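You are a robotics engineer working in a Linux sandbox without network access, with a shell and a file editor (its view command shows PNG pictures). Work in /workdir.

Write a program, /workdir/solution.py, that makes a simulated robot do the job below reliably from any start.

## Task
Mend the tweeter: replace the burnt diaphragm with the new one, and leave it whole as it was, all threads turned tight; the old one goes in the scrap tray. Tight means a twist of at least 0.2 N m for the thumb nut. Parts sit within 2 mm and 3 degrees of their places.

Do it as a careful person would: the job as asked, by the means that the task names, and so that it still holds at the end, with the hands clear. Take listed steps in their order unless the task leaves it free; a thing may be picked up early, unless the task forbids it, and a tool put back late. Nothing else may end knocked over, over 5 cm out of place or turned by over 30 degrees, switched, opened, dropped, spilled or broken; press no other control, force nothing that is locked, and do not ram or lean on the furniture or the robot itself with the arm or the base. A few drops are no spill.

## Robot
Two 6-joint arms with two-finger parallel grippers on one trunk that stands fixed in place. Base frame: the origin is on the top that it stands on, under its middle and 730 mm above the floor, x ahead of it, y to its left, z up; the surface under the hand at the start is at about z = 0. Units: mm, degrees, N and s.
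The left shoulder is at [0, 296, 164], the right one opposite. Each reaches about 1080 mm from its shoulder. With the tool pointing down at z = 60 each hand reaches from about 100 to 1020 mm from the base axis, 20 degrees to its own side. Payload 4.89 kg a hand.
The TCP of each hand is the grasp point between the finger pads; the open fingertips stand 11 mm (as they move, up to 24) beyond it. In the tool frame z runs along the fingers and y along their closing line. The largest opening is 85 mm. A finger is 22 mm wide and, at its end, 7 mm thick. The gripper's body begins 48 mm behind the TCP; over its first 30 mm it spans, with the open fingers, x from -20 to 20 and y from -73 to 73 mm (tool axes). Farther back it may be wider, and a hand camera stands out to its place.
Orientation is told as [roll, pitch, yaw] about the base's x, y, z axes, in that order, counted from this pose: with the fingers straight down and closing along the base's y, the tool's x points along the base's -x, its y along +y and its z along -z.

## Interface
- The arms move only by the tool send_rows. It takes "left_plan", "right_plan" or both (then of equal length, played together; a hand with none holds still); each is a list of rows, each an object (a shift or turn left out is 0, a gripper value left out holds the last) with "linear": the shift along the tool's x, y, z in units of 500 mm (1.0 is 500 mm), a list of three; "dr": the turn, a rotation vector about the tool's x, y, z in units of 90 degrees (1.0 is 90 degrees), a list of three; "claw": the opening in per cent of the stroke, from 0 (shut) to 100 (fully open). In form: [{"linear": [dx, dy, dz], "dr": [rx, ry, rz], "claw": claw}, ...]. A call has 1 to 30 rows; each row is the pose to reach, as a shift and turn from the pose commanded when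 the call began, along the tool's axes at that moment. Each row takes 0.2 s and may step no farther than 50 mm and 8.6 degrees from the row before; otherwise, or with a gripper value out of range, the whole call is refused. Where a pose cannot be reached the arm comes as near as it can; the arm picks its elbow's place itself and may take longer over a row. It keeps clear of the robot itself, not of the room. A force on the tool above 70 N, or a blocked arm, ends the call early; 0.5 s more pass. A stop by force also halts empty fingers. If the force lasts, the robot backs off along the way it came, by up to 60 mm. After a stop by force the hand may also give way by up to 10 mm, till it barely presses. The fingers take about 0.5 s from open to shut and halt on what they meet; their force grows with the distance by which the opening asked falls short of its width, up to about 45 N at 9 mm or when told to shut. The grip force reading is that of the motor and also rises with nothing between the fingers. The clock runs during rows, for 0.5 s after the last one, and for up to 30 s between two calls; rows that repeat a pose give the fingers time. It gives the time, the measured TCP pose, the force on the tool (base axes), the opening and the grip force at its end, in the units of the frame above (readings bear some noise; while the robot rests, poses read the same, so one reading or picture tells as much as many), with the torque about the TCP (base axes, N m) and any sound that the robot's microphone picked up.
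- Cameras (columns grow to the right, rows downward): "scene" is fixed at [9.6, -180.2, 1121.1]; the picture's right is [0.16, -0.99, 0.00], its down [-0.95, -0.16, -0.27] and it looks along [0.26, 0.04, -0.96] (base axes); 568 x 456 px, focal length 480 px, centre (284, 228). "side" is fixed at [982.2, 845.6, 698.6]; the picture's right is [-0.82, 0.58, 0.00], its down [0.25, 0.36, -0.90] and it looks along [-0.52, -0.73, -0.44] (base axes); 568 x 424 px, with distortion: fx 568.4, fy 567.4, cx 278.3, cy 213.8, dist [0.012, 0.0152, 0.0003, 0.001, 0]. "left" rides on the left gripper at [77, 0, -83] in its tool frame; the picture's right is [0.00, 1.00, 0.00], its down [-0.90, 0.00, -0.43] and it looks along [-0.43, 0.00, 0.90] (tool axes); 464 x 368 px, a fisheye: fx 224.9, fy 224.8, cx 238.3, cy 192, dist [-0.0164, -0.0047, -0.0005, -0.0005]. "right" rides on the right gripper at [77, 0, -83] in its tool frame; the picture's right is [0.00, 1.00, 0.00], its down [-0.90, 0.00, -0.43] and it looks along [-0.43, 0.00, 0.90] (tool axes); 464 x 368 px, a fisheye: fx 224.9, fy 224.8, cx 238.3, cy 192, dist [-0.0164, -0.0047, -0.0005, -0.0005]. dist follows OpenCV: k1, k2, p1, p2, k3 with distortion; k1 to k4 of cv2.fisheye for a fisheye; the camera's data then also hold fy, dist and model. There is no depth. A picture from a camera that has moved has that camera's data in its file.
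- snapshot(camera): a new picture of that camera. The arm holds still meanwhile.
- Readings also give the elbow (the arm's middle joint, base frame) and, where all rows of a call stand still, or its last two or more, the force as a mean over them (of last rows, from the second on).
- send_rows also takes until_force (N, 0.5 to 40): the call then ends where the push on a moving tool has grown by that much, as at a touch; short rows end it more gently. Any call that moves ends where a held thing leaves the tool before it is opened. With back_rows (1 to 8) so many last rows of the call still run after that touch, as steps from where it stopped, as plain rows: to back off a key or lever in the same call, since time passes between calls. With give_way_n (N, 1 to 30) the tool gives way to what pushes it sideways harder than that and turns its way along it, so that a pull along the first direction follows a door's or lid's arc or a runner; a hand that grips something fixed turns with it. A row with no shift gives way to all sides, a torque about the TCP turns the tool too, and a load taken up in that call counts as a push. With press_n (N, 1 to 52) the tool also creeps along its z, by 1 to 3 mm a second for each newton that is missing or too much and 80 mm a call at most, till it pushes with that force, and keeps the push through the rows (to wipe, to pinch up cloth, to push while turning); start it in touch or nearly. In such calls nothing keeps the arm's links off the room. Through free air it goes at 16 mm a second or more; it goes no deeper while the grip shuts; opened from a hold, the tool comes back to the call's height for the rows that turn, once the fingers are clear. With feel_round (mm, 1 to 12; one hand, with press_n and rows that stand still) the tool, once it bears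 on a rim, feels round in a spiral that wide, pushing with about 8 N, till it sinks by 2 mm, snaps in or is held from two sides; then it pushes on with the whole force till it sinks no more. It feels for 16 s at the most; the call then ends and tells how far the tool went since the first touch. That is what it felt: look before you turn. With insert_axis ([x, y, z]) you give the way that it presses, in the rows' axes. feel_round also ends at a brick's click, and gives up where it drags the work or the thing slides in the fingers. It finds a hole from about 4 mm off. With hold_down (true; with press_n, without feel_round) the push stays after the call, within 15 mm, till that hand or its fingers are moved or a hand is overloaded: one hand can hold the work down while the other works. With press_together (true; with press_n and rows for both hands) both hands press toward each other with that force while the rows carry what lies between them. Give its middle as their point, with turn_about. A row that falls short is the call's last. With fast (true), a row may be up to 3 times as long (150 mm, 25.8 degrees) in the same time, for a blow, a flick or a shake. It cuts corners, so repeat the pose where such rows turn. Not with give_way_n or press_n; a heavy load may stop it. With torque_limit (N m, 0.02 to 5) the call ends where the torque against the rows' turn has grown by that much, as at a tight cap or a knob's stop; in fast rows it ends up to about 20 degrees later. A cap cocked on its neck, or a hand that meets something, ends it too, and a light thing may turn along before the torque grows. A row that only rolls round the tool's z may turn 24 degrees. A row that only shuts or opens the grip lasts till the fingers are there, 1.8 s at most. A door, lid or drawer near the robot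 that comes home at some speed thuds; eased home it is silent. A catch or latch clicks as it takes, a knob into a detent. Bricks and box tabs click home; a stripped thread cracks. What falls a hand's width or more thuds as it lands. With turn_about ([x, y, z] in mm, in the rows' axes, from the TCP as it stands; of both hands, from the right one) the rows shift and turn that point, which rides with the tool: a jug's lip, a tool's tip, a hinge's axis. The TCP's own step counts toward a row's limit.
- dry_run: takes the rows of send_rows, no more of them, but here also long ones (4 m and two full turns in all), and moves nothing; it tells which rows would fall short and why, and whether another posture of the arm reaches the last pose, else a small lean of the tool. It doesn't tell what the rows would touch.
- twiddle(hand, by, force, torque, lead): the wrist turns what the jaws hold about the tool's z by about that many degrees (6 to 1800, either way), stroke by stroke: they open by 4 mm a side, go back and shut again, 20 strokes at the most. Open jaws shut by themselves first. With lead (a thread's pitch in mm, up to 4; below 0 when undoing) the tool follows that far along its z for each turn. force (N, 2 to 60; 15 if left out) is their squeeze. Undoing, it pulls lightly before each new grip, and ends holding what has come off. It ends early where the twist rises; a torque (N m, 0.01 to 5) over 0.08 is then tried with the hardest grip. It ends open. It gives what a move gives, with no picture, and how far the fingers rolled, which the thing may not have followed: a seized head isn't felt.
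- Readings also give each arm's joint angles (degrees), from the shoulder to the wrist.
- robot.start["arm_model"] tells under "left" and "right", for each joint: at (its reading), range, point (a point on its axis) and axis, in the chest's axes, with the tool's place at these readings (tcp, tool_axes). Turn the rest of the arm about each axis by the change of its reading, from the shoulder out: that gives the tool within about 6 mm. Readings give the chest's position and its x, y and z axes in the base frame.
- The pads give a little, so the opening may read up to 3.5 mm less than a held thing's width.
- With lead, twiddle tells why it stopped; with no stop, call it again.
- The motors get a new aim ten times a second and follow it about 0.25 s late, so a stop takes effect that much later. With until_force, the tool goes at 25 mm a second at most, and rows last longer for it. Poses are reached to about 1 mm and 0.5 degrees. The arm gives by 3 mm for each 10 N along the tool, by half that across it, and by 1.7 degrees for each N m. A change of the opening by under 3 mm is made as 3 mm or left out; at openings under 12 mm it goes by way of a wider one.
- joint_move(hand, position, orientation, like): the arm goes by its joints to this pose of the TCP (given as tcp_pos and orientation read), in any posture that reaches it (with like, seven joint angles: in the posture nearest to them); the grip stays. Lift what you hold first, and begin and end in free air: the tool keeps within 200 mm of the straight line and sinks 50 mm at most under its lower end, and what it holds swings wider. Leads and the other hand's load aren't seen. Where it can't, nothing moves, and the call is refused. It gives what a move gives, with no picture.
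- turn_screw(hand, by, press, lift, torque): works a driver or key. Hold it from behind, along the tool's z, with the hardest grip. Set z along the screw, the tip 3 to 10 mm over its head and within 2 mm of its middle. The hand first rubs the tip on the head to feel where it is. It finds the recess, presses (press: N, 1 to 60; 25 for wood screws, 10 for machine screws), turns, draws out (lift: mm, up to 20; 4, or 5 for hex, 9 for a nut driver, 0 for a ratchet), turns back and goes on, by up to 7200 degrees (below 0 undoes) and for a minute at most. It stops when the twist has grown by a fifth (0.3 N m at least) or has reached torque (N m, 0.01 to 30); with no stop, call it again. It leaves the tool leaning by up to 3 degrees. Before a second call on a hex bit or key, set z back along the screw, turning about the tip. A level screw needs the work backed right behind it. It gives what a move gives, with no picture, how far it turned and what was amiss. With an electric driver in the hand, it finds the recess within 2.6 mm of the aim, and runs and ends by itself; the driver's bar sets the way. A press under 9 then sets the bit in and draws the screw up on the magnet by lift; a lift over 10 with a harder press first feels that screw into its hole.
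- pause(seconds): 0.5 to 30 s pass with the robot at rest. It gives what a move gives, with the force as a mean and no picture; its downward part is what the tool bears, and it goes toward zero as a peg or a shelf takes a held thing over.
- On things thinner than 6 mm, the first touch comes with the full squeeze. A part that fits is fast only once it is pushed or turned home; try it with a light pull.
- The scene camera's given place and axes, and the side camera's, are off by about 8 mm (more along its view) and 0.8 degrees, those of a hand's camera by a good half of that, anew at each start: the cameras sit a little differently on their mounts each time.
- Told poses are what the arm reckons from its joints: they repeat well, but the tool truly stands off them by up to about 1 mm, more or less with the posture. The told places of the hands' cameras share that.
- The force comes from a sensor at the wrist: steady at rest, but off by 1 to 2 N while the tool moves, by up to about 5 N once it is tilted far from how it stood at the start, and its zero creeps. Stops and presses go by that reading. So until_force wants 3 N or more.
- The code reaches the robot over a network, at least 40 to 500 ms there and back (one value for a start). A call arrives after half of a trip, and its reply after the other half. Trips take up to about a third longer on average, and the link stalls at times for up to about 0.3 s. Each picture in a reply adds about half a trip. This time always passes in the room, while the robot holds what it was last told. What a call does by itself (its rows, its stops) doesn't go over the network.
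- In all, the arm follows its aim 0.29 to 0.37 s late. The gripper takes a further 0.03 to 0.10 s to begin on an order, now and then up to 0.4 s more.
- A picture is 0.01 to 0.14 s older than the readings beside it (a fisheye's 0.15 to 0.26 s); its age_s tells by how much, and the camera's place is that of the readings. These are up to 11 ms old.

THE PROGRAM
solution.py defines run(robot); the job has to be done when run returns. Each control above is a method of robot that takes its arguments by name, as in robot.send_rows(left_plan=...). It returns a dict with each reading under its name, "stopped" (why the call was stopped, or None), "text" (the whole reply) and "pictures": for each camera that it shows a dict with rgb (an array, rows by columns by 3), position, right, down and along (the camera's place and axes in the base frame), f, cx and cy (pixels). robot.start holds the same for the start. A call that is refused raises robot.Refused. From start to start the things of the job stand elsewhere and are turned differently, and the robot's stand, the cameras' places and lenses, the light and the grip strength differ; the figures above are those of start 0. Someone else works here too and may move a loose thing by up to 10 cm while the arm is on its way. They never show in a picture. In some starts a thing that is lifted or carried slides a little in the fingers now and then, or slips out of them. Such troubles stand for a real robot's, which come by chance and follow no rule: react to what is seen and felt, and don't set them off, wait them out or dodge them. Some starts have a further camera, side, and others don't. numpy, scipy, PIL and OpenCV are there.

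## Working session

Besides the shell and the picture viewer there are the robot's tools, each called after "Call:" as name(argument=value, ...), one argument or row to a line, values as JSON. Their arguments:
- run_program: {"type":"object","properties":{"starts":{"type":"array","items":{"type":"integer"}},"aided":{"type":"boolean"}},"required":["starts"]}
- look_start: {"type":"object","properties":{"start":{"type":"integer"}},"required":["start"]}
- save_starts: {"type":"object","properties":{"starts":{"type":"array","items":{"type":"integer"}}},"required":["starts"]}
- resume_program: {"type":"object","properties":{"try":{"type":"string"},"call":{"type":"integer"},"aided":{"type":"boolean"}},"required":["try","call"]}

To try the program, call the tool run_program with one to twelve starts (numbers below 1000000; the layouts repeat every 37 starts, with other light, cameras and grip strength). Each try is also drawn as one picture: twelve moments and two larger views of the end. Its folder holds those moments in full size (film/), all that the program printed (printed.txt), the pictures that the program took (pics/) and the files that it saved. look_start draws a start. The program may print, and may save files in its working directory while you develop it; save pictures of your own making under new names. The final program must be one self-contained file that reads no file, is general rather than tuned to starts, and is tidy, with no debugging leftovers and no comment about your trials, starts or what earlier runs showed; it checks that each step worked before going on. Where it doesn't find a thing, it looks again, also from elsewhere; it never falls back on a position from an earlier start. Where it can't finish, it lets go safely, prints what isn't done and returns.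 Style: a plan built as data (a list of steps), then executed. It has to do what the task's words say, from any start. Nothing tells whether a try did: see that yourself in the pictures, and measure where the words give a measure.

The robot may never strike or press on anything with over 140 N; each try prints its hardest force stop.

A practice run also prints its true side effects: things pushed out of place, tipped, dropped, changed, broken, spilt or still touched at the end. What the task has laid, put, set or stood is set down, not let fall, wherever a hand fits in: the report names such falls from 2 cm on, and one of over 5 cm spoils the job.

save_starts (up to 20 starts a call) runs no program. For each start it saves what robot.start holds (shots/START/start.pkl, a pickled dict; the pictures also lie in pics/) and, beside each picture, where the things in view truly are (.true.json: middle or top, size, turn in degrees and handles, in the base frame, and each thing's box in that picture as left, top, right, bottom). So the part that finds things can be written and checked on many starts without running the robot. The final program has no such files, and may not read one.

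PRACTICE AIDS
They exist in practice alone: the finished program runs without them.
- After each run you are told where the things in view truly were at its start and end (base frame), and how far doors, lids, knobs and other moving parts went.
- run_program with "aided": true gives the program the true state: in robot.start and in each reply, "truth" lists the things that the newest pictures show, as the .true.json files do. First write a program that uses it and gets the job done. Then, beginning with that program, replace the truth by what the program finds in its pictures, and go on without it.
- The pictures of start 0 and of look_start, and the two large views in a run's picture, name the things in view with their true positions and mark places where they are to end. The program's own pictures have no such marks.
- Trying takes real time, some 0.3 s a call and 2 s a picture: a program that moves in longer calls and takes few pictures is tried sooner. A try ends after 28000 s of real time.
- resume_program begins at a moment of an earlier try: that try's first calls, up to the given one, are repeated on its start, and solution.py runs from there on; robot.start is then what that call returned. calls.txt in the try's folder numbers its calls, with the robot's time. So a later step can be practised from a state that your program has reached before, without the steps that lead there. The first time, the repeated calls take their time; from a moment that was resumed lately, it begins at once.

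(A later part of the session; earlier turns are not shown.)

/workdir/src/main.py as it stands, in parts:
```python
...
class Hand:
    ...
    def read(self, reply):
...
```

```bash
cd /workdir; ls; ls dev runs | head -100; cat src/main.py
```

```text
dev
pics
runs
shots
solution.py
src
start0
v
dev:
base.py
build.sh
e1.py
e10.py
e11.py
e12.py
e2.py
e3.py
e4.py
e5.py
e6.py
e7.py
e8.py
e9.py
lay.py
mont.py
mount0.npy
off.py
t1.py
t2.py
t3.py
t4.py
t5.py
t6.py
t7.py
t8.py
trailer.py
v0.py

runs:
003_start0
004_start0
005_start0
006_start0
006_start1
006_start2
007_start0
007_start6
008_start0
009_start0
010_start0
011_start0
012_start0
013_start12
013_start16
013_start17
013_start19
013_start22
013_start31
013_start32
013_start4
013_start5
013_start7
013_start8
013_start9
014_start101
014_start202
014_start303
014_start404
014_start42
014_start44
014_start505
014_start56
015_start46
015_start49
015_start54
015_start68
015_start69
015_start79
015_start81
015_start93
016_start1003
016_start1006
016_start1008
016_start1011
016_start1016
016_start1018
016_start1022
016_start1026
016_start1030
016_start1031
016_start1035
016_start999
"""Replace the burnt diaphragm of a tweeter.

The right hand does the work, fingers straight down, and finds everything with
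its own camera. PLAN, at the end of the file, lists the steps; each looks before
it acts, checks its result and is tried again if something goes wrong.
Units are mm, degrees, N and N m, in the base frame.
"""
import re
from dataclasses import dataclass, replace
from itertools import chain

import cv2
import numpy as np
from scipy.optimize import least_squares
from scipy.spatial.transform import Rotation

# The bench.
BENCH_MIDDLE, BENCH_REACH = np.array([270.0, 0.0]), np.array([230.0, 400.0])
VANTAGE_POINTS = [(200, -60), (290, 60), (250, -220), (250, 220)]  # for the camera
SURVEY_HEIGHT = 330.0
TRAVEL_HEIGHT = 170.0  # a part carried this high clears the whole tweeter
MAST_ROOM = 65.0  # kept between the hand camera and the mast at the origin
MAT_COLOUR = np.array([0.82, 1.0, 0.83])
TRAY_SIDE, TRAY_RIM, TRAY_FLOOR = 130.0, 24.0, 4.0

# The tweeter.
MAGNET_RADIUS = 63.5
STUD_CIRCLE = 46.0
THREAD_PITCH, THREAD_TURNS = 1.0, 6.0
SNUG_TWIST, TIGHT_TWIST, AIMED_TWIST = 0.15, 0.26, 0.34

# The hand.
CAMERA_ARM = 77.0  # from the TCP to the camera, seen from above
BODY_RADIUS, CAMERA_RADIUS = 80.0, 38.0
FINGERTIP = 24.0  # the most that the fingers stand out beyond the TCP
STROKE = 85.0
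ARM_GIVE = 0.3  # mm for each N along the tool
SQUEEZE = 10.0  # asking this much less than a thing's width gives the full grip

ATTEMPTS = 4


class Trouble(Exception):
    """Something did not go as it should."""


def heading(degrees):
    """The level unit vector (or vectors) in that direction."""
    angle = np.radians(degrees)
    return np.stack([np.cos(angle), np.sin(angle)], -1)


def wrap(degrees, period):
    """The equivalent angle nearest to zero."""
    return (degrees + period / 2) % period - period / 2


def distance(a, b):
    return np.linalg.norm(np.subtract(a, b), axis=-1)


# ---------------------------------------------------------------- seeing


class View:
    """A picture from the hand's fisheye camera, read at points of the room."""

    def __init__(self, picture, mount, gains):
        self.picture = picture
        self.rgb = picture["rgb"].astype(np.float32) * np.float32(gains)
        self.remount(mount)

    def remount(self, mount):
        """Correct the told place of the camera by a shift and a turn in its own axes."""
        told = np.column_stack([self.picture[key] for key in ("right", "down", "along")])
        self.eye = self.picture["position"] + told @ mount[:3]
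        self.axes = told @ Rotation.from_rotvec(mount[3:], degrees=True).as_matrix()

    def pixel(self, xy, z):
        lens = self.picture
        ray = (xy - self.eye[:2]) @ self.axes[:2] + (z - self.eye[2]) * self.axes[2]
        aside = np.hypot(ray[..., 0], ray[..., 1]) + 1e-9
        angle = np.arctan2(aside, ray[..., 2])
        scale = angle * np.polyval([*lens["dist"][::-1], 1.0], angle**2) / aside
        return [lens["cx"], lens["cy"]] + ray[..., :2] * scale[..., None] * [lens["f"], lens["fy"]]

    def colours(self, xy, z):
        """The colours at a two-dimensional array of points, all at height z."""
        where = self.pixel(xy, z).astype(np.float32)
        return cv2.remap(self.rgb, where, None, cv2.INTER_CUBIC).clip(0, None)


def grid(middle, reach, step):
    """Points that cover a rectangle, `reach` to each side of its middle."""
    xs, ys = (np.arange(-half, half + step / 2, step) for half in np.broadcast_to(reach, 2))
    return np.stack(np.meshgrid(xs, ys, indexing="ij"), -1) + middle


def spokes(middle, radii):
    """Points on 72 spokes about a middle, and the spokes' directions."""
    ways = heading(np.arange(0, 360, 5))
    return middle + ways[:, None] * radii[:, None], ways


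def tint(main, *others):
    """How far one colour channel stands above the others, as a share of it."""
    return (main - np.maximum.reduce(others)) / (main + 12)


def light(rgb):
    return rgb.mean(-1) / 128


def dark(rgb):
    return -np.log(rgb.mean(-1) + 12) / 2


def mat(rgb):
    return np.clip(tint(rgb[..., 1], rgb[..., 0], rgb[..., 2]) / 0.08 - 0.4, 0, 1)


def not_mat(rgb):
    return 1 - mat(rgb)


def red(rgb):
    return np.clip(tint(rgb[..., 0], rgb[..., 1], rgb[..., 2]) / 0.3, 0, 1)


def blue(rgb):
    return np.clip(tint(rgb[..., 2], rgb[..., 0], rgb[..., 1]) / 0.3, 0, 1)


def orange(rgb):
    warm = np.minimum(tint(rgb[..., 0], rgb[..., 1]), tint(rgb[..., 1], rgb[..., 2]))
    return np.clip(warm / 0.25, 0, 1)


def white_balance(view):
    """The gains that give the bench mat, most of what is in view, its own colour."""
    seen = view.colours(grid(view.eye[:2], 150, 4), 0).reshape(-1, 3) + 1
    return MAT_COLOUR / np.median(seen / seen[:, 1:2], axis=0)


def fit_rims(view, middle, z, radii):
    """The middle of concentric edges at height z, from a guess good to about a millimetre."""
    across = np.linspace(-2.5, 2.5, 21)
    for _ in range(4):
        terms, offsets, trust = [], [], []
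        for rim, radius in enumerate(radii):
            points, ways = spokes(middle, radius + across)
            seen = view.colours(points, z)
            contrast = distance(seen[:, :4].mean(1), seen[:, -4:].mean(1))
            seen = seen**2.2  # the lens blurs light, not pixel values
            inner, outer = seen[:, :4].mean(1, keepdims=True), seen[:, -4:].mean(1, keepdims=True)
            inside = ((seen - outer) * (inner - outer)).sum(-1) / (((inner - outer) ** 2).sum(-1) + 1)
            offsets.append((inside.clip(0, 1).mean(1) - 0.5) * np.ptp(across))
            trust.append(contrast / (contrast + 30))
            terms.append(np.column_stack([ways, np.eye(len(radii))[[rim] * len(ways)]]))
        terms, offsets, trust = map(np.concatenate, (terms, offsets, trust))
        fit = least_squares(lambda x: trust * (terms @ x - offsets), np.zeros(terms.shape[1]),
                            loss="cauchy", f_scale=0.15)
        middle = middle + fit.x[:2]
    return middle


@dataclass(frozen=True)
class Round:
    """How a round thing looks from above."""

    cue: callable  # turns colours into the value that the bands give
    height: float  # of the face seen, over the thing's underside
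    bands: tuple  # (outer radius, value), from the middle outward
    rims: tuple  # radii of its sharp edges
    least: float  # the least match that counts

    def match(self, view, points, base):
        """For each point of a 1 mm grid, how well the thing would fit there, up to 1."""
        outer, values = np.array(self.bands).T
        radius = distance(grid(0, outer[-1], 1), 0)
        disc = np.float32(radius < outer[-1])
        disc /= disc.sum()
        pattern = np.interp(radius, np.ravel([outer - 0.7, outer + 0.7], "F")[:-1],
                            np.ravel([values, np.roll(values, -1)], "F")[:-1])
        pattern -= (pattern * disc).sum()
        seen = np.float32(self.cue(view.colours(points, base + self.height)))
        spread = cv2.filter2D(seen**2, -1, disc) - cv2.filter2D(seen, -1, disc) ** 2
        shared = cv2.filter2D(seen, -1, np.float32(pattern * disc))
        return shared / np.sqrt((spread + 0.002) * (pattern**2 * disc).sum())

    def find(self, view, around, reach, base, taken=()):
        """Its middle within `reach` of `around` and not at a `taken` place, or None."""
        points = grid(around, np.add(reach, self.bands[-1][0]), 1)
        match = self.match(view, points, base)
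        match[(abs(points - around) > reach).any(-1)] = 0
        for place in taken:
            match[distance(points, place) < 15] = 0
        if match.max() < self.least:
            return None
        best = points.reshape(-1, 2)[match.argmax()]
        return fit_rims(view, best, base + self.height, self.rims)


class RedTray:
    """How the scrap tray looks from above: red, square and of a known size."""

    @staticmethod
    def find(view, around, reach, base, taken=()):
        points = grid(around, np.add(reach, TRAY_SIDE), 1)
        mask = cv2.blur(red(view.colours(points, base + TRAY_RIM)), (3, 3)) > 0.6
        for outline in cv2.findContours(np.uint8(mask), cv2.RETR_EXTERNAL, cv2.CHAIN_APPROX_SIMPLE)[0]:
            (column, row), sides, _ = cv2.minAreaRect(outline)
            sized = all(0.9 < side / TRAY_SIDE < 1.2 for side in sides)
            if sized and cv2.contourArea(outline) > 0.9 * np.prod(sides):
                return points[0, 0] + (row, column)
        return None


BULLSEYE = Round(light, 49, ((5.6, 0.35), (13, 0), (18.1, 1), (23, 0)), (13, 18.1), 0.7)
NUT_HEAD = Round(not_mat, 34, ((12.5, 1), (21, 0)), (12.5,), 0.6)
ORANGE_RING = Round(orange, 14, ((22.5, 0), (29, 1), (36, 0)), (29,), 0.5)
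BLUE_FLANGE = Round(blue, 12, ((20, 0), (29, 1), (36, 0)), (29,), 0.6)
BURNT_DISC = Round(dark, 12, ((29, 1), (40, 0)), (29,), 0.5)
DARK_PLUG = Round(dark, 0, ((18, 1), (28, 0)), (18,), 0.5)


def nut_direction(views, middle, z):
    """The direction, modulo 120, in which the rims of the nuts' heads show best."""
    turns = np.arange(0, 360, 0.25)
    places = middle + STUD_CIRCLE * heading(turns)
    ways = heading(np.arange(0, 360, 7.5))
    edge = 0
    for view in views:
        inner, outer = (view.colours(places[:, None] + radius * ways, z) for radius in (11.4, 13.0))
        edge = edge + np.sqrt(distance(inner, outer)).mean(1)
    edge = edge.reshape(3, -1).sum(0)
    near = edge.argmax() + np.arange(-4, 5)
    curve = np.polyfit(near * 0.25, edge.take(near, mode="wrap"), 2)
    return -curve[1] / (2 * curve[0])


def hole_direction(view, middle, z):
    """The direction, modulo 120, of the cover's three holes."""
    turns = np.arange(0, 360, 0.25)
    places = middle + STUD_CIRCLE * heading(turns)
    ways = heading(np.arange(0, 360, 30))
    inner, outer = (dark(view.colours(places[:, None] + radius * ways, z)).mean(1) for radius in (2.2, 5.0))
    depth = (inner - outer).reshape(3, -1).sum(0)
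    near = depth.argmax() + np.arange(-8, 9)
    curve = np.polyfit(near * 0.25, depth.take(near, mode="wrap"), 2)
    return -curve[1] / (2 * curve[0])


def fit_mount(views, sightings, middle, z):
    """The camera's offset from its told place, from pixels that all show one point at height z."""

    def errors(guess):
        for view in views:
            view.remount(guess[:6])
        missed = [view.pixel(guess[6:], z) - pixel for view, pixel in zip(views, sightings)]
        return np.r_[np.ravel(missed) / 0.3, guess[:3] / 4, guess[3:6] / 0.5]

    fit = least_squares(errors, np.r_[np.zeros(6), middle], loss="soft_l1")
    if np.median(abs(errors(fit.x)[:-6])) > 2:
        raise Trouble("the views of the cover don't agree")
    return fit.x[:6], fit.x[6:]


# ---------------------------------------------------------------- moving


def tool_axes(roll, pitch, yaw):
    return Rotation.from_euler("xyz", [roll, pitch, yaw], degrees=True).as_matrix() * [-1, 1, -1]


class Hand:
    """One arm, fingers down. Every move is reckoned from the measured pose."""

    def __init__(self, robot, side):
        self.robot, self.side = robot, side
        model = robot.start["arm_model"][side]
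        self.foot = np.array(model["point"][0][:2])
        self.senses = np.round([model["axis"][0][2], model["axis"][-1][2]])  # of shoulder and wrist
        self.wrist_range = model["range"][-1]
        self.read(robot.start)

    def read(self, reply):
        def told(name):
            return np.array(reply[f"{self.side}_{name}"], float)

        self.pos = told("tcp_pos")
        self.axes = tool_axes(*told("orientation"))
        self.joints = told("joint angles")[[0, -1]]
        turned = self.senses @ self.joints  # tells which full turn the wrist is in
        self.yaw = turned + wrap(told("orientation")[2] - turned, 360)
        self.width = float(told("grip_width"))
        self.twist = told("wrist_torque")[2]
        self.push = told("mean force" if f"{self.side}_mean force" in reply else "ft_force")[2]

    def rows(self, path):
        return [{"linear": (self.axes.T @ (pos - self.pos) / 500).tolist(),
                 "dr": (Rotation.from_matrix(self.axes.T @ tool_axes(0, 0, yaw)).as_rotvec(degrees=True)
                        / 90).tolist()} for pos, yaw in path]

    def send(self, rows, **options):
        """Play rows; returns why they were stopped, if they were."""
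        reply = self.robot.send_rows(**{f"{self.side}_plan": rows}, **options)
        self.read(reply)
        return reply["stopped"]

    def follow(self, path, **options):
        """Go through (position, yaw) poses and come to rest; returns why it stopped, if it did."""
        for first in range(0, len(path), 20):
            rows = self.rows(path[first:first + 20])
            stopped = self.send(rows + rows[-1:], **options)
            if stopped:
                return stopped
        return None

    def line(self, pos, yaw, step):
        pos, turn = np.array(pos, float), yaw - self.yaw
        count = int(np.ceil(max(distance(pos, self.pos) / step, abs(turn) / 8, 1)))
        return [(self.pos + (pos - self.pos) * share, self.yaw + turn * share)
                for share in np.arange(1, count + 1) / count]

    def move(self, pos, yaw, step=40):
        stopped = self.follow(self.line(pos, yaw, step))
        if stopped:
            raise Trouble(f"a move was stopped: {stopped}")

    def rise(self, z, step=40):
        if self.pos[2] < z - 0.5:
            self.move([*self.pos[:2], z], self.yaw, step)

    def travel(self, xy, z, yaw):
        """Go to a pose by way of the travel height."""
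        if self.pos[2] < TRAVEL_HEIGHT - 25:
            self.rise(TRAVEL_HEIGHT)
        self.move([*xy, max(z, TRAVEL_HEIGHT - 20)], yaw)

    def lower(self, z, step, force):
        """Go straight down to z, or till it touches; returns whether it touched."""
        return bool(self.follow(self.line([*self.pos[:2], z], self.yaw, step), until_force=force))

    def settle(self, xy, z, yaw, point=(0, 0, 0)):
        """Stop with a point of the tool exactly over xy.

        Friction in the joints leaves an error that repeats for the same approach,
< truncated lines 442-595 >
...ouble(f"the {thing.name} can't be found")

    def locate_tweeter(self):
        """Measure the tweeter by the part that lies on top."""
        top = next((part for part in (self.cover, self.ring, self.new, self.burnt) if part.fitted), self.plug)
        top.xy = self.middle
        view = self.locate(top)
        self.middle = top.xy
        if any(nut.fitted for nut in self.nuts):
            seen = nut_direction([view], self.middle, NUT.seat + NUT.tall)
            if abs(wrap(seen - self.studs, 120)) > 1.5:
                self.studs += wrap(seen - self.studs, 120)

    def stud_place(self, nut):
        return self.middle + STUD_CIRCLE * heading(self.studs + 120 * nut.stud)

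    def free_spot(self, part):
        """The nearest spot of the bench with room for a part and for the hand."""
        free = self.free.copy()
        for other in self.parts.values():
            if other is not part and not other.fitted and other.xy is not None:
                free &= distance(self.bench, other.xy) > other.radius
        free[[0, -1]] = free[:, [0, -1]] = False
        room = 4 * cv2.distanceTransform(np.uint8(free), cv2.DIST_L2, 5)
        camera = self.bench - self.beside
        spots = self.bench[(room > part.room)
                           & (distance(self.bench, self.middle) > MAGNET_RADIUS + BODY_RADIUS)
                           & (distance(camera, self.middle) > MAGNET_RADIUS + CAMERA_RADIUS)
                           & (distance(camera, 0) > 2 * MAST_ROOM)
                           & (distance(self.bench, self.hand.foot) > 280)]
        if not len(spots):
            raise Trouble(f"there is no room for the {part.name}")
        return spots[distance(spots, self.middle).argmin()]

    # Handling parts

    def holds(self, part):
        return abs(self.hand.width - part.width) < 3.5

    def squeeze(self, part):
        self.hand.grip(part.width - SQUEEZE)
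        if not self.holds(part):
            raise Trouble(f"the fingers don't have the {part.name}")

    def loosen_grip(self, part):
        self.hand.grip(part.width + (9 if part in self.nuts else 12))

    def reach_for(self, part, yaw):
        """Put the open fingers round a part."""
        hand = self.hand
        hand.grip(part.width + 13)
        hand.travel(part.xy, TRAVEL_HEIGHT, yaw)
        above = part.base + part.tall + FINGERTIP + 6
        hand.move([*part.xy, above + 10], yaw)
        hand.settle(part.xy, above, yaw)
        if not (part.fitted and part in self.nuts):
            if part.look.find(self.snapshot(), part.xy, 3, part.base) is None:
                pass
        if hand.lower(part.base + part.hold, 3, 5):
            raise Trouble(f"a finger met something at the {part.name}")

    def grasp(self, part, yaw):
        self.reach_for(part, yaw)
        self.squeeze(part)
        self.held = part
        self.underside = self.hand.axes.T @ ([*part.xy, part.base] - self.hand.pos)
        self.underside[1] = 0  # the fingers centre it

    def carried_height(self):
        """How high the held part's underside is."""
        return self.hand.pos[2] - self.underside[2]

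    def lift(self, part):
        self.hand.rise(self.hand.pos[2] + 18, step=3)
        part.fitted, part.base = False, 0.0
        self.hand.rise(TRAVEL_HEIGHT, step=20)
        self.check_held()

    def check_held(self):
        if not self.holds(self.held):
            raise Trouble(f"the {self.held.name} slipped out of the fingers")

    def release(self, part, base):
        self.hand.ease()
        part.xy, part.base = (self.hand.pos + self.hand.axes @ self.underside)[:2], base
        self.loosen_grip(part)
        self.held = None
        self.hand.rise(base + part.tall + FINGERTIP + 6, step=8)

    def between_studs(self):
        """A yaw at which the fingers pass between the studs."""
        yaws = sorted(wrap(self.studs, 60) + np.array([-60, 0, 60]), key=abs)
        for yaw in yaws:
            if all(self.hand.reachable([(np.array([*self.middle, z]), yaw) for z in (TRAVEL_HEIGHT, 70)])):
                return yaw
        raise Trouble("the hand can't reach into the tweeter")

    def take(self, part):
        """Get a part into the hand, from the tweeter or from wherever it lies."""
        if not part.fitted:
            view = self.locate(part)
            if part is self.cover:
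                self.holes = hole_direction(view, part.xy, part.base + 31)
            self.grasp(part, 0)
            if part is self.cover:
                self.holes -= self.hand.yaw
        elif part in self.nuts:
            self.unscrew(part)
        else:
            self.locate_tweeter()
            self.grasp(part, self.between_studs())
        self.lift(part)

    def set_down(self, part, xy, base):
        hand = self.hand
        hand.travel(xy, TRAVEL_HEIGHT, 0)
        resting = base + self.underside[2]
        hand.move([*xy, resting + 30], 0, step=20)
        self.check_held()
        touched = hand.lower(resting + 5, 3, 4) or hand.lower(resting - 6, 1, 3)
        self.check_held()
        if not touched:
            raise Trouble(f"the {part.name} met nothing to stand on")
        self.release(part, base)

    def park(self, part):
        """Stand the held part on a spot that is seen to be free."""
        for _ in range(ATTEMPTS):
            spot = self.free_spot(part)
            clear = mat(cv2.blur(self.look_at(spot).colours(self.bench, 0), (2, 2))) > 0.3
            needed = distance(self.bench, spot) < part.radius + 8
            if clear[needed].mean() > 0.97:
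                return self.set_down(part, spot, 0)
            self.free &= clear | ~needed
        raise Trouble(f"there is no free spot for the {part.name}")

    def insert(self, part, xy, yaw, depth):
        """Lower the held part till it has sunk to the given height, feeling round for the way in."""
        hand = self.hand
        hand.travel(xy, TRAVEL_HEIGHT, yaw)
        hover = part.entry + 10 + self.underside[2]
        hand.move([*xy, hover + 4], yaw, step=20)
        for dx, dy, turn in SEARCH:
            hand.settle(xy + (dx, dy), hover, yaw + turn, self.underside)
            self.check_held()
            hand.lower(depth - 3 + self.underside[2], 1, 3)
            if self.carried_height() < (part.entry + depth) / 2:
                hand.lower(depth - 3 + self.underside[2], 0.7, 3)
                self.check_held()
                if self.carried_height() < depth + 1.5:
                    return
            hover = max(self.carried_height(), part.entry) + 3 + self.underside[2]
            hand.rise(hover, step=3)
        raise Trouble(f"the {part.name} doesn't go in")

    # Turning nuts

    def on_thread(self, unloaded):
        """Whether the gripped nut resists a light pull."""
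        hand = self.hand
        z = hand.pos[2]
        hand.roll(hand.yaw, z + 2.2)
        hand.rest()
        pulled = unloaded - hand.push > 2
        if pulled:
            hand.roll(hand.yaw, z)
        return pulled

    def unscrew(self, nut):
        hand = self.hand
        self.locate_tweeter()
        nut.xy = self.stud_place(nut)
        hand.grip(nut.width + 13)
        first, last = hand.free_yaws([*nut.xy, nut.seat + nut.hold])
        self.reach_for(nut, first)
        hand.rest()
        unloaded, start, turns = hand.push, hand.pos[2], 0.0
        while turns < THREAD_TURNS + 4:
            self.squeeze(nut)
            turns += (last - hand.yaw) / 360
            z = start + THREAD_PITCH * min(turns, THREAD_TURNS + 0.5)
            hand.roll(last, z)
            if turns > THREAD_TURNS and not self.on_thread(unloaded):
                self.held, self.underside = nut, np.array([0, 0, nut.hold])
                return
            self.loosen_grip(nut)
            hand.roll(first, z)
        raise Trouble(f"{nut.name} doesn't come off")

    def screw_on(self, nut):
        hand = self.hand
        xy = self.stud_place(nut)
        last, first = hand.free_yaws([*xy, nut.seat + nut.hold])
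        hand.rest()
        unloaded = hand.push
        self.insert(nut, xy, first, nut.seat + THREAD_TURNS * THREAD_PITCH)
        start, turns = hand.pos[2], 0.0
        while turns < THREAD_TURNS + 3:
            begun = hand.yaw
            snug = hand.roll(last, hand.pos[2] - THREAD_PITCH * (begun - last) / 360, torque_limit=SNUG_TWIST)
            turns += (begun - hand.yaw) / 360
            if not nut.fitted:
                self.on_thread(unloaded)
            self.loosen_grip(nut)
            self.held, nut.fitted, nut.base = None, True, nut.seat
            hand.roll(first, start - THREAD_PITCH * min(turns, THREAD_TURNS))
            if snug:
                break
            self.squeeze(nut)
        if abs(turns - THREAD_TURNS) > 1.5:
            raise Trouble(f"{nut.name} didn't run down its thread")
        self.twist_tight(nut, last)

    def twist_tight(self, nut, last):
        """With the open fingers round a nut, turn it in small steps till it resists enough."""
        hand = self.hand
        hand.rest()
        slack, most = hand.twist, 0.0
        self.squeeze(nut)
        for _ in range(25):
            hand.roll(hand.yaw - 2, hand.pos[2])
            most = max(most, hand.twist - slack)
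            if most > AIMED_TWIST or hand.yaw < last + 2:
                break
        self.loosen_grip(nut)
        hand.rise(TRAVEL_HEIGHT, step=15)
        if most < TIGHT_TWIST:
            raise Trouble(f"{nut.name} isn't tight")

    # The steps

    def swing_left_arm_aside(self):
        left = Hand(self.robot, "left")
        left.rise(SURVEY_HEIGHT + 10)
        out = left.pos[:2] - left.foot
        turn = left.senses[0] * (-110 - left.joints[0])
        begun = np.degrees(np.arctan2(out[1], out[0]))
        left.follow([(np.r_[left.foot + np.interp(share, (0, 1), (np.hypot(*out), 480))
                            * heading(begun + turn * share), left.pos[2]], left.yaw + turn * share)
                     for share in np.linspace(0, 1, int(abs(turn) / 4) + 2)[1:]])
        if distance(left.pos[:2], BENCH_MIDDLE) < 600:
            raise Trouble("the left arm is still in the way")

    def survey(self):
        """Map the free bench, and note where the tweeter, the new diaphragm and the tray are."""
        self.hand.rise(SURVEY_HEIGHT)
        self.gains = np.ones(3)
        self.gains = white_balance(self.look_at(BENCH_MIDDLE, SURVEY_HEIGHT))
        for point in VANTAGE_POINTS[:2]:
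            view = self.look_at(np.array(point), SURVEY_HEIGHT)
            self.free |= mat(cv2.blur(view.colours(self.bench, 0), (2, 2))) > 0.5
            for thing in (self.cover, self.new, self.tray):
                found = thing.look.find(view, BENCH_MIDDLE, BENCH_REACH, thing.base)
                thing.xy = thing.xy if found is None else found
        self.locate(self.cover)

    def calibrate(self):
        """Find how the camera sits on the hand, from many views of the cover's bullseye."""
        cover, z = self.cover, self.cover.seat + BULLSEYE.height
        self.locate(cover)
        views, sightings = [], []
        for offset, height, yaw in CALIBRATION_POSES:
            pose = np.r_[cover.xy + offset, height]
            if self.hand.reachable([(pose, yaw)])[0]:
                self.hand.move(pose, yaw)
                view = self.snapshot()
                found = BULLSEYE.find(view, cover.xy, 25, cover.seat)
                if found is not None:
                    views.append(view)
                    sightings.append(view.pixel(found, z))
        if len(views) < 5:
            raise Trouble("the cover was seen too seldom")
        self.mount, self.middle = fit_mount(views, sightings, cover.xy, z)
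        self.studs = nut_direction(views, self.middle, NUT.seat + NUT.tall)
        self.beside = (self.look_at(self.middle).eye - self.hand.pos)[:2] * -1

    def remove(self, part):
        self.take(part)
        self.park(part)
        self.locate(part)

    def scrap(self, part):
        self.take(part)
        self.locate(self.tray)
        self.set_down(part, self.tray.xy, TRAY_FLOOR)
        self.locate(self.tray)

    def refit(self, part):
        self.take(part)
        self.locate_tweeter()
        if part in self.nuts:
            self.look_at(self.stud_place(part))
            return self.screw_on(part)
        yaw = wrap(self.studs - self.holes, 120) if part is self.cover else self.between_studs()
        self.insert(part, self.middle, yaw, part.seat)
        self.release(part, part.seat)
        part.fitted = True
        self.locate_tweeter()

    def check_tight(self, nut):
        self.locate_tweeter()
        nut.xy = self.stud_place(nut)
        self.hand.grip(nut.width + 13)
        last, first = self.hand.free_yaws([*nut.xy, nut.seat + nut.hold])
        first = np.clip(30, min(last + 60, first), first)
        self.reach_for(nut, first)
        self.twist_tight(nut, last)

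    def withdraw(self):
        self.hand.rise(SURVEY_HEIGHT)
        self.hand.grip(STROKE)

    def let_go(self):
        """After trouble: put down what is held, and get the hand clear."""
        part, hand = self.held, self.hand
        if part is not None and self.holds(part):
            self.lift(part)
            self.park(part)
        self.held = None
        hand.grip(min(hand.width + 12, STROKE))
        hand.rise(TRAVEL_HEIGHT, step=10)


NUT_NAMES = ["nut 1", "nut 2", "nut 3"]

# Each step: what it is, the method that does it, and the part that it is done to.
PLAN = [
    ("swing the left arm aside", Job.swing_left_arm_aside, None),
    ("survey the bench", Job.survey, None),
    ("calibrate the camera", Job.calibrate, None),
    *[(f"take off {name}", Job.remove, name) for name in NUT_NAMES],
    ("take off the cover", Job.remove, "cover"),
    ("take out the ring", Job.remove, "ring"),
    ("put the burnt diaphragm in the scrap tray", Job.scrap, "burnt diaphragm"),
    ("fit the new diaphragm", Job.refit, "new diaphragm"),
    ("put the ring back", Job.refit, "ring"),
    ("put the cover back", Job.refit, "cover"),
    *[(f"screw on {name}", Job.refit, name) for name in NUT_NAMES],
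    *[(f"check that {name} is tight", Job.check_tight, name) for name in NUT_NAMES],
    ("take the hand away", Job.withdraw, None),
]


def attempt(job, action, *parts):
    """Do one action; returns what went wrong, or None."""
    try:
        action(job, *parts)
    except (Trouble, job.robot.Refused) as trouble:
        return trouble
    return None


def run(robot):
    job = Job(robot)
    for index, (_, action, name) in enumerate(PLAN):
        parts = [job.parts[name]] if name else []
        for _ in range(ATTEMPTS):
            trouble = attempt(job, action, *parts)
            if trouble is None:
                break
            attempt(job, Job.let_go)
        else:
            print(f"Stopped: {trouble}.")
            print("Not done: " + "; ".join(title for title, _, _ in PLAN[index:]) + ".")
            return
```

```bash
cd /workdir; cat dev/trailer.py; cat dev/off.py; cat dev/build.sh; cat dev/t8.py
```

```text
# ================================================================ development logging
import pickle as _pk, time as _time, functools as _ft, traceback as _tb
np.set_printoptions(precision=2, suppress=True, linewidth=250)
_f = open('log.txt', 'w'); _S = dict(call=0, t=0.0, t0=_time.time(), stack=[], job=None, step='', last=None); _meta = []
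def _log(*a):
    print('%4d %6.1f %5.0f' % (_S['call'], _S['t'], _time.time() - _S['t0']), '  ' * len(_S['stack']), *a, file=_f, flush=True)
def _fmt(x):
    if isinstance(x, Thing): return x.name
    if isinstance(x, (float, np.floating)): return '%.2f' % x
    if isinstance(x, View): return 'view'
    if isinstance(x, (list, tuple)): return '[' + ' '.join(_fmt(y) for y in x[:6]) + ']'
    return str(x)
def _state():
    l = _S['last']
    return 'P%s O%s F%s T%s w%.1f gf%.0f' % (l['right_tcp_pos'], l['right_orientation'], l.get('right_mean force', l['right_ft_force']), l['right_wrist_torque'], l['right_grip_width'], l['right_finger_force'])
class _Spy:
    def __init__(s, r): s.r = r; s.start = r.start; s.Refused = r.Refused
    def __getattr__(s, n):
        def call(**kw):
            _S['call'] += 1
            try: rep = getattr(s.r, n)(**kw)
            except s.Refused as e:
                _log('REFUSED', n, e); raise
            if 'right_tcp_pos' in rep:
                _S['last'] = rep; _S['t'] = rep['time']
                known = ('left_', 'right_', 'chest', 'time', 'right joints', 'left joints')
                extra = [l for l in rep['text'].split('\n') if not l.startswith(known)]
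                if extra: _log('  !', ' | '.join(extra)[:300])
            if n == 'dry_run' and 'every row' not in rep['text']: _log('  dry', rep['text'][:200])
            if n == 'snapshot':
                j = _S['job']; pic = {k: v for k, v in rep['pictures']['right'].items() if k != 'rgb'}
                _meta.append(dict(call=_S['call'], step=_S['step'], stack=list(_S['stack']), pic=pic, truth=rep.get('truth'), mount=j.mount, gains=j.gains, pos=j.hand.pos, axes=j.hand.axes, yaw=j.hand.yaw, held=j.held and j.held.name, underside=j.underside, middle=j.middle, studs=j.studs, fitted=[p.name for p in j.parts.values() if p.fitted], places={p.name: p.xy for p in j.parts.values()}))
                _pk.dump(_meta, open('meta.pk', 'wb'))
                if rep.get('truth'):
                    _log('  truth', ' '.join('%s%s/%d/%d' % (t['name'].split()[-1][:5] if 'burnt' not in t['name'] else 'burnt', [int(v) for v in t['centre']], t['yaw'], t['tilt']) for t in rep['truth'] if 'centre' in t and 'yaw' in t and not any(w in t['name'] for w in ('leaflet', 'tray'))).replace(', ', ','))
            return rep
        return call
def _watch(cls, name, enter=False, state=False):
    fn = getattr(cls, name)
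    @_ft.wraps(fn)
    def w(self, *a, **kw):
        head = name + '(' + ', '.join(_fmt(x) for x in a) + ')'
        if enter: _log(head); _S['stack'].append(head)
        try: r = fn(self, *a, **kw)
        except Trouble as e:
            _log('TROUBLE in', name, e, _state()); raise
        finally:
            if enter: _S['stack'].pop()
        if state: _log(head, '->', _fmt(r), _state())
        return r
    setattr(cls, name, w)
for _n in ('settle', 'lower', 'roll', 'grip', 'rest', 'free_yaws'): _watch(Hand, _n, state=True)
for _n in ('locate', 'locate_tweeter', 'reach_for', 'set_down', 'insert', 'twist_tight', 'park', 'unscrew', 'screw_on', 'let_go'): _watch(Job, _n, enter=True)
for _n in ('on_thread', 'free_spot', 'between_studs', 'lift'): _watch(Job, _n, state=True)
_find = Round.find
def _find2(self, view, around, reach, base, taken=()):
    r = _find(self, view, around, reach, base, taken)
    pts = grid(around, np.add(reach, self.bands[-1][0]), 1); m = self.match(view, pts, base); m[(abs(pts - around) > reach).any(-1)] = 0
    _log('  find', self.cue.__name__, self.bands[0][0], 'base', base, 'score %.2f' % m.max(), r, None if r is None else r - around)
    _meta[-1].setdefault('finds', []).append((self.cue.__name__, base, np.array(around), r, float(m.max())))
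    return r
Round.find = _find2
def _fn(name):
    fn = globals()[name]
    def w(*a):
        r = fn(*a); _log('  ' + name, _fmt(r)); return r
    globals()[name] = w
for _n in ('nut_direction', 'hole_direction', 'fit_mount', 'white_balance'): _fn(_n)
_grasp = Job.grasp
def _grasp2(self, part, yaw):
    _grasp(self, part, yaw); _log('underside', self.underside); self.snapshot()
Job.grasp = _grasp2
_lift = Job.lift
def _lift2(self, part):
    try: _lift(self, part)
    finally:
        _S['stack'].append('lifted'); self.snapshot(); _S['stack'].pop()
Job.lift = _lift2
_attempt = attempt
def attempt(job, action, *parts):
    _S['job'] = job; _S['step'] = action.__name__ + ''.join(' ' + p.name for p in parts)
    _log('=====', _S['step'], 'middle', job.middle, 'studs', job.studs)
    r = _attempt(job, action, *parts)
    if r is not None: _log('FAILED', r)
    return r
_run = run
def run(robot):
    _S['last'] = robot.start
    try: _run(_Spy(robot))
    except Exception:
        _log(_tb.format_exc()); raise
    _log('END')
import sys,glob,pickle; sys.path.insert(0,'/workdir/src')
from main import *
import main as M
np.set_printoptions(precision=2,suppress=True,linewidth=220)
def load(r,n): return pickle.load(open(f'{r}/{n}.pkl','rb'))
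def tr(d,name): return [t for t in d['truth'] if t['name']==name]
def score(look,view,around,reach,base):
    pts=grid(around,np.add(reach,look.bands[-1][0]),1); m=look.match(view,pts,base); m[(abs(pts-around)>reach).any(-1)]=0
    return m,pts
def meta(r):
    ms=pickle.load(open(r+'/meta.pk','rb'))
    for m in ms: m['run']=r
    return ms
def rgb(m): return cv2.imread('%s/pics/%03d_right.png'%(m['run'],m['call']+1))[:,:,::-1]
def view(m,mount=None): return View(dict(m['pic'],rgb=rgb(m)),m['mount'] if mount is None else mount,m['gains'])
def mont(ims,cols,out='v/m1.png',labels=None,scale=1):
    o=[]
    for i,im in enumerate(ims):
        im=np.clip(im,0,255).astype(np.uint8)
        if im.ndim==2: im=np.dstack([im]*3)
        im=np.ascontiguousarray(im[:,:,::-1])
        if scale!=1: im=cv2.resize(im,None,fx=scale,fy=scale,interpolation=cv2.INTER_CUBIC)
        if labels: cv2.putText(im,str(labels[i]),(3,13),0,0.42,(0,255,255),1)
        o.append(im)
    H=max(i.shape[0] for i in o);W=max(i.shape[1] for i in o)
    o=[cv2.copyMakeBorder(i,0,H-i.shape[0],0,W-i.shape[1],0) for i in o]
    while len(o)%cols: o.append(np.zeros_like(o[0]))
    cv2.imwrite(out,np.vstack([np.hstack(o[i:i+cols]) for i in range(0,len(o),cols)]))
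def gam(im,g=0.6): return 255*(np.clip(im,0,255)/255)**g
#!/bin/sh
cd /workdir; cat src/main.py dev/trailer.py "$@" > solution.py; python3 -c "import ast;ast.parse(open('solution.py').read())"
import sys; sys.path.insert(0,'dev')
from off import *
ims=[];L=[]
for r in sorted(glob.glob('runs/016_*')):
    ms=[m for m in meta(r) if m['step']=='remove ring']
    if not ms: continue
    m=ms[0]; v=view(m); c=v.colours(grid(m['middle'],70,0.5),74)
    ims+=[c,255*orange(c)]; L+=[r[9:]+' %.2f'%m['finds'][0][4],'']
    p,_=spokes(m['middle'],np.array([26.2,15,40])); print(r,np.median(v.colours(p,74),0).ravel(),m['gains'])
mont(ims,6,labels=L)
```

```bash
cd /workdir; sed -n 305,470p src/main.py
```

```text
    def send(self, rows, **options):
        """Play rows; returns why they were stopped, if they were."""
        reply = self.robot.send_rows(**{f"{self.side}_plan": rows}, **options)
        self.read(reply)
        return reply["stopped"]

    def follow(self, path, **options):
        """Go through (position, yaw) poses and come to rest; returns why it stopped, if it did."""
        for first in range(0, len(path), 20):
            rows = self.rows(path[first:first + 20])
            stopped = self.send(rows + rows[-1:], **options)
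            if stopped:
                return stopped
        return None

    def line(self, pos, yaw, step):
        pos, turn = np.array(pos, float), yaw - self.yaw
        count = int(np.ceil(max(distance(pos, self.pos) / step, abs(turn) / 8, 1)))
        return [(self.pos + (pos - self.pos) * share, self.yaw + turn * share)
                for share in np.arange(1, count + 1) / count]

    def move(self, pos, yaw, step=40):
        stopped = self.follow(self.line(pos, yaw, step))
        if stopped:
            raise Trouble(f"a move was stopped: {stopped}")

    def rise(self, z, step=40):
        if self.pos[2] < z - 0.5:
            self.move([*self.pos[:2], z], self.yaw, step)

    def travel(self, xy, z, yaw):
        """Go to a pose by way of the travel height."""
        if self.pos[2] < TRAVEL_HEIGHT - 25:
            self.rise(TRAVEL_HEIGHT)
        self.move([*xy, max(z, TRAVEL_HEIGHT - 20)], yaw)

    def lower(self, z, step, force):
        """Go straight down to z, or till it touches; returns whether it touched."""
        return bool(self.follow(self.line([*self.pos[:2], z], self.yaw, step), until_force=force))

    def settle(self, xy, z, yaw, point=(0, 0, 0)):
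        """Stop with a point of the tool exactly over xy.

        Friction in the joints leaves an error that repeats for the same approach,
        so the approach is repeated with that error taken off.
        """
        outward = (xy - self.foot) / distance(xy, self.foot)
        detour = np.array([-2.5 * outward[1], 2.5 * outward[0], 4])
        for _ in range(5):
            goal = np.array([*(xy - (tool_axes(0, 0, yaw) @ point)[:2]), z])
            self.follow([(goal + detour, yaw)] * 2 + [(goal, yaw)])
            missed = distance((self.pos + self.axes @ point)[:2], xy)
            if missed < 0.2 and abs(self.yaw - yaw) < 0.3:
                return
        if missed > 1.5:
            raise Trouble("the hand can't get to its place")

    def roll(self, yaw, z, **options):
        """Turn the wrist alone to a yaw while going to height z; returns whether it was stopped."""
        turn, sink = self.yaw - yaw, self.pos[2] - z
        count = int(np.ceil(max(abs(turn) / 23.5, 1)))
        return bool(self.send([{"linear": [0, 0, sink * share / 500], "dr": [0, 0, turn * share / 90]}
                               for share in np.arange(1, count + 1) / count], **options))

    def ease(self):
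        """Take the push off the hand, so that it doesn't spring down when it lets go."""
        if self.push > 3:
            self.roll(self.yaw, self.pos[2] + (self.push - 2) * ARM_GIVE)

    def grip(self, width):
        self.send([{"claw": 100 * width / STROKE}])

    def rest(self):
        self.read(self.robot.pause(seconds=0.5))

    def reachable(self, path):
        """For each pose of a path, whether the arm gets there with its camera clear of the mast."""
        text = self.robot.dry_run(**{f"{self.side}_plan": self.rows(path)})["text"]
        listed = re.search(r"fall short: rows? ([\d, ]+)", text)
        short = [int(row) for row in re.findall(r"\d+", listed[1])] if listed else []
        return [row not in short and distance(pos[:2], CAMERA_ARM * heading(yaw)) > MAST_ROOM
                for row, (pos, yaw) in enumerate(path, 1)]

    def free_yaws(self, pos):
        """The widest range of yaws through which the wrist can turn at a place near the hand."""
        middle = self.senses[0] * self.joints[0]
        yaws = middle + np.linspace(*self.wrist_range, 29)[1:-1]
        runs = [[]]
        for yaw, free in zip(yaws, self.reachable([(np.array(pos), yaw) for yaw in yaws])):
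            runs[-1].append(yaw) if free else runs.append([])
        widest = max(runs, key=len)
        if len(widest) < 3:
            raise Trouble("the wrist has no room to turn")
        return widest[0] + 4, widest[-1] - 4


# ---------------------------------------------------------------- the job


@dataclass(eq=False)
class Thing:
    """Something to be found, with where it was last seen."""

    name: str
    look: object
    base: float = 0.0  # height of its underside
    xy: np.ndarray = None


@dataclass(eq=False)
class Part(Thing):
    """A part of the tweeter. Heights are those of its underside."""

    seat: float = 0.0  # its height when in place
    entry: float = 0.0  # its height where it meets the tweeter if it misses its seat
    tall: float = 0.0
    radius: float = 0.0
    width: float = 0.0  # where the fingers take it
    hold: float = 0.0  # of the TCP over its underside
    room: float = 0.0  # radius of the free bench that it and the fingers need
    stud: int = None  # which stud, for a nut
    fitted: bool = True


NUT = Part("nut", NUT_HEAD, seat=79, entry=89, tall=34, radius=13, width=26, hold=44, room=45)
COVER = Part("cover", BULLSEYE, seat=48, entry=64, tall=49, radius=60, width=46, hold=57, room=72)
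RING = Part("ring", ORANGE_RING, seat=60, entry=63.5, tall=14, radius=29, width=58, hold=22, room=62)
DIAPHRAGM = Part("diaphragm", BLUE_FLANGE, seat=48, entry=51, tall=23, radius=29, width=58, hold=25, room=62)

# Where to try a part that misses its seat: offsets (x, y, yaw), nearest first.
SEARCH = [(0, 0, 0)] + [(*(radius * heading(turn)), 0) for radius, step in ((0.7, 60), (1.4, 30))
                        for turn in range(0, 360, step)]

# Poses of the TCP from which the cover's bullseye calibrates the camera: offset, height, yaw.
CALIBRATION_POSES = [((77, 0), 250, 0), ((50, 70), 180, 0), ((77, -50), 180, 0), ((77, 0), 150, 0),
                     ((0, 0), 150, -30), ((0, 0), 150, -110), ((0, 0), 150, 50), ((0, 0), 150, 120),
                     ((0, 0), 250, 60)]


class Job:
    """What is known of the bench, and the steps of the repair."""

    def __init__(self, robot):
        self.robot = robot
        self.hand = Hand(robot, "right")
        self.mount, self.gains = np.zeros(6), np.ones(3)
        self.beside = np.array([CAMERA_ARM, 0.0])  # from the camera to the TCP at yaw 0
        self.bench = grid(BENCH_MIDDLE, BENCH_REACH, 4)
        self.free = np.zeros(self.bench.shape[:2], bool)

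        self.nuts = [replace(NUT, name=f"nut {stud + 1}", stud=stud) for stud in range(3)]
        self.cover, self.ring = replace(COVER), replace(RING)
        self.burnt = replace(DIAPHRAGM, name="burnt diaphragm", look=BURNT_DISC)
        self.new = replace(DIAPHRAGM, name="new diaphragm", base=TRAY_FLOOR, fitted=False)
        self.parts = {part.name: part for part in (*self.nuts, self.cover, self.ring, self.burnt, self.new)}
        for part in self.parts.values():
            if part.fitted:
                part.base = part.seat
        self.plug = Thing("magnet", DARK_PLUG, base=DIAPHRAGM.seat)
        self.tray = Thing("scrap tray", RedTray)

        self.middle = None  # of the tweeter
        self.studs = None  # direction of the first stud
        self.held = None
        self.underside = np.zeros(3)  # middle of the held part's underside, in tool axes
```

```bash
cd /workdir; python3 - <<'E'
import re
s=open('dev/off.py').read()
s=s.replace("""    for m in ms: m['run']=r
""","""    fs=[f for f in sorted(glob.glob(r+'/pics/*_right.png'),key=lambda f:int(f.split('/')[-1].split('_')[0])) if not f.endswith('/000_right.png')]
    for m,f in zip(ms,fs): m['run']=r; m['file']=f
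""").replace("cv2.imread('%s/pics/%03d_right.png'%(m['run'],m['call']+1))","cv2.imread(m['file'])")
open('dev/off.py','w').write(s)
E
python3 dev/t8.py
```

```text
runs/016_start1003 [232.08 192.1   95.75  20.42  11.79   7.47 227.08 226.92 212.32] [1.01 1.   0.95]
runs/016_start1008 [245.17 223.63 126.5   30.77  18.43  12.49 229.82 236.52 213.85] [0.97 1.   0.94]
runs/016_start1011 [219.16 210.2  137.28  31.2   21.6   12.16 217.56 227.25 205.12] [0.92 1.   0.93]
runs/016_start1018 [202.01 156.43  73.93  12.89   7.12   4.52 213.24 208.67 189.91] [1.02 1.   0.94]
runs/016_start1022 [195.12 165.88  82.9   20.36   9.9    4.39 204.74 212.78 206.52] [0.92 1.   1.03]
runs/016_start1026 [245.26 210.35 112.01  27.62  17.75  12.06 243.13 243.07 221.58] [1.01 1.   0.92]
runs/016_start1030 [247.67 215.96 106.32  26.1   16.47   8.32 248.9  253.94 244.83] [0.98 1.   0.96]
runs/016_start1031 [200.46 164.1   78.58  15.89   9.21   5.9  217.31 218.39 197.87] [1.   1.   0.92]
runs/016_start1035 [234.42 220.12 124.49  34.86  21.42  10.75 230.82 246.02 232.27] [0.93 1.   0.98]
runs/016_start999 [232.76 222.56 113.23  29.14  15.44   7.32 232.45 254.07 246.43] [0.91 1.   0.98]
```

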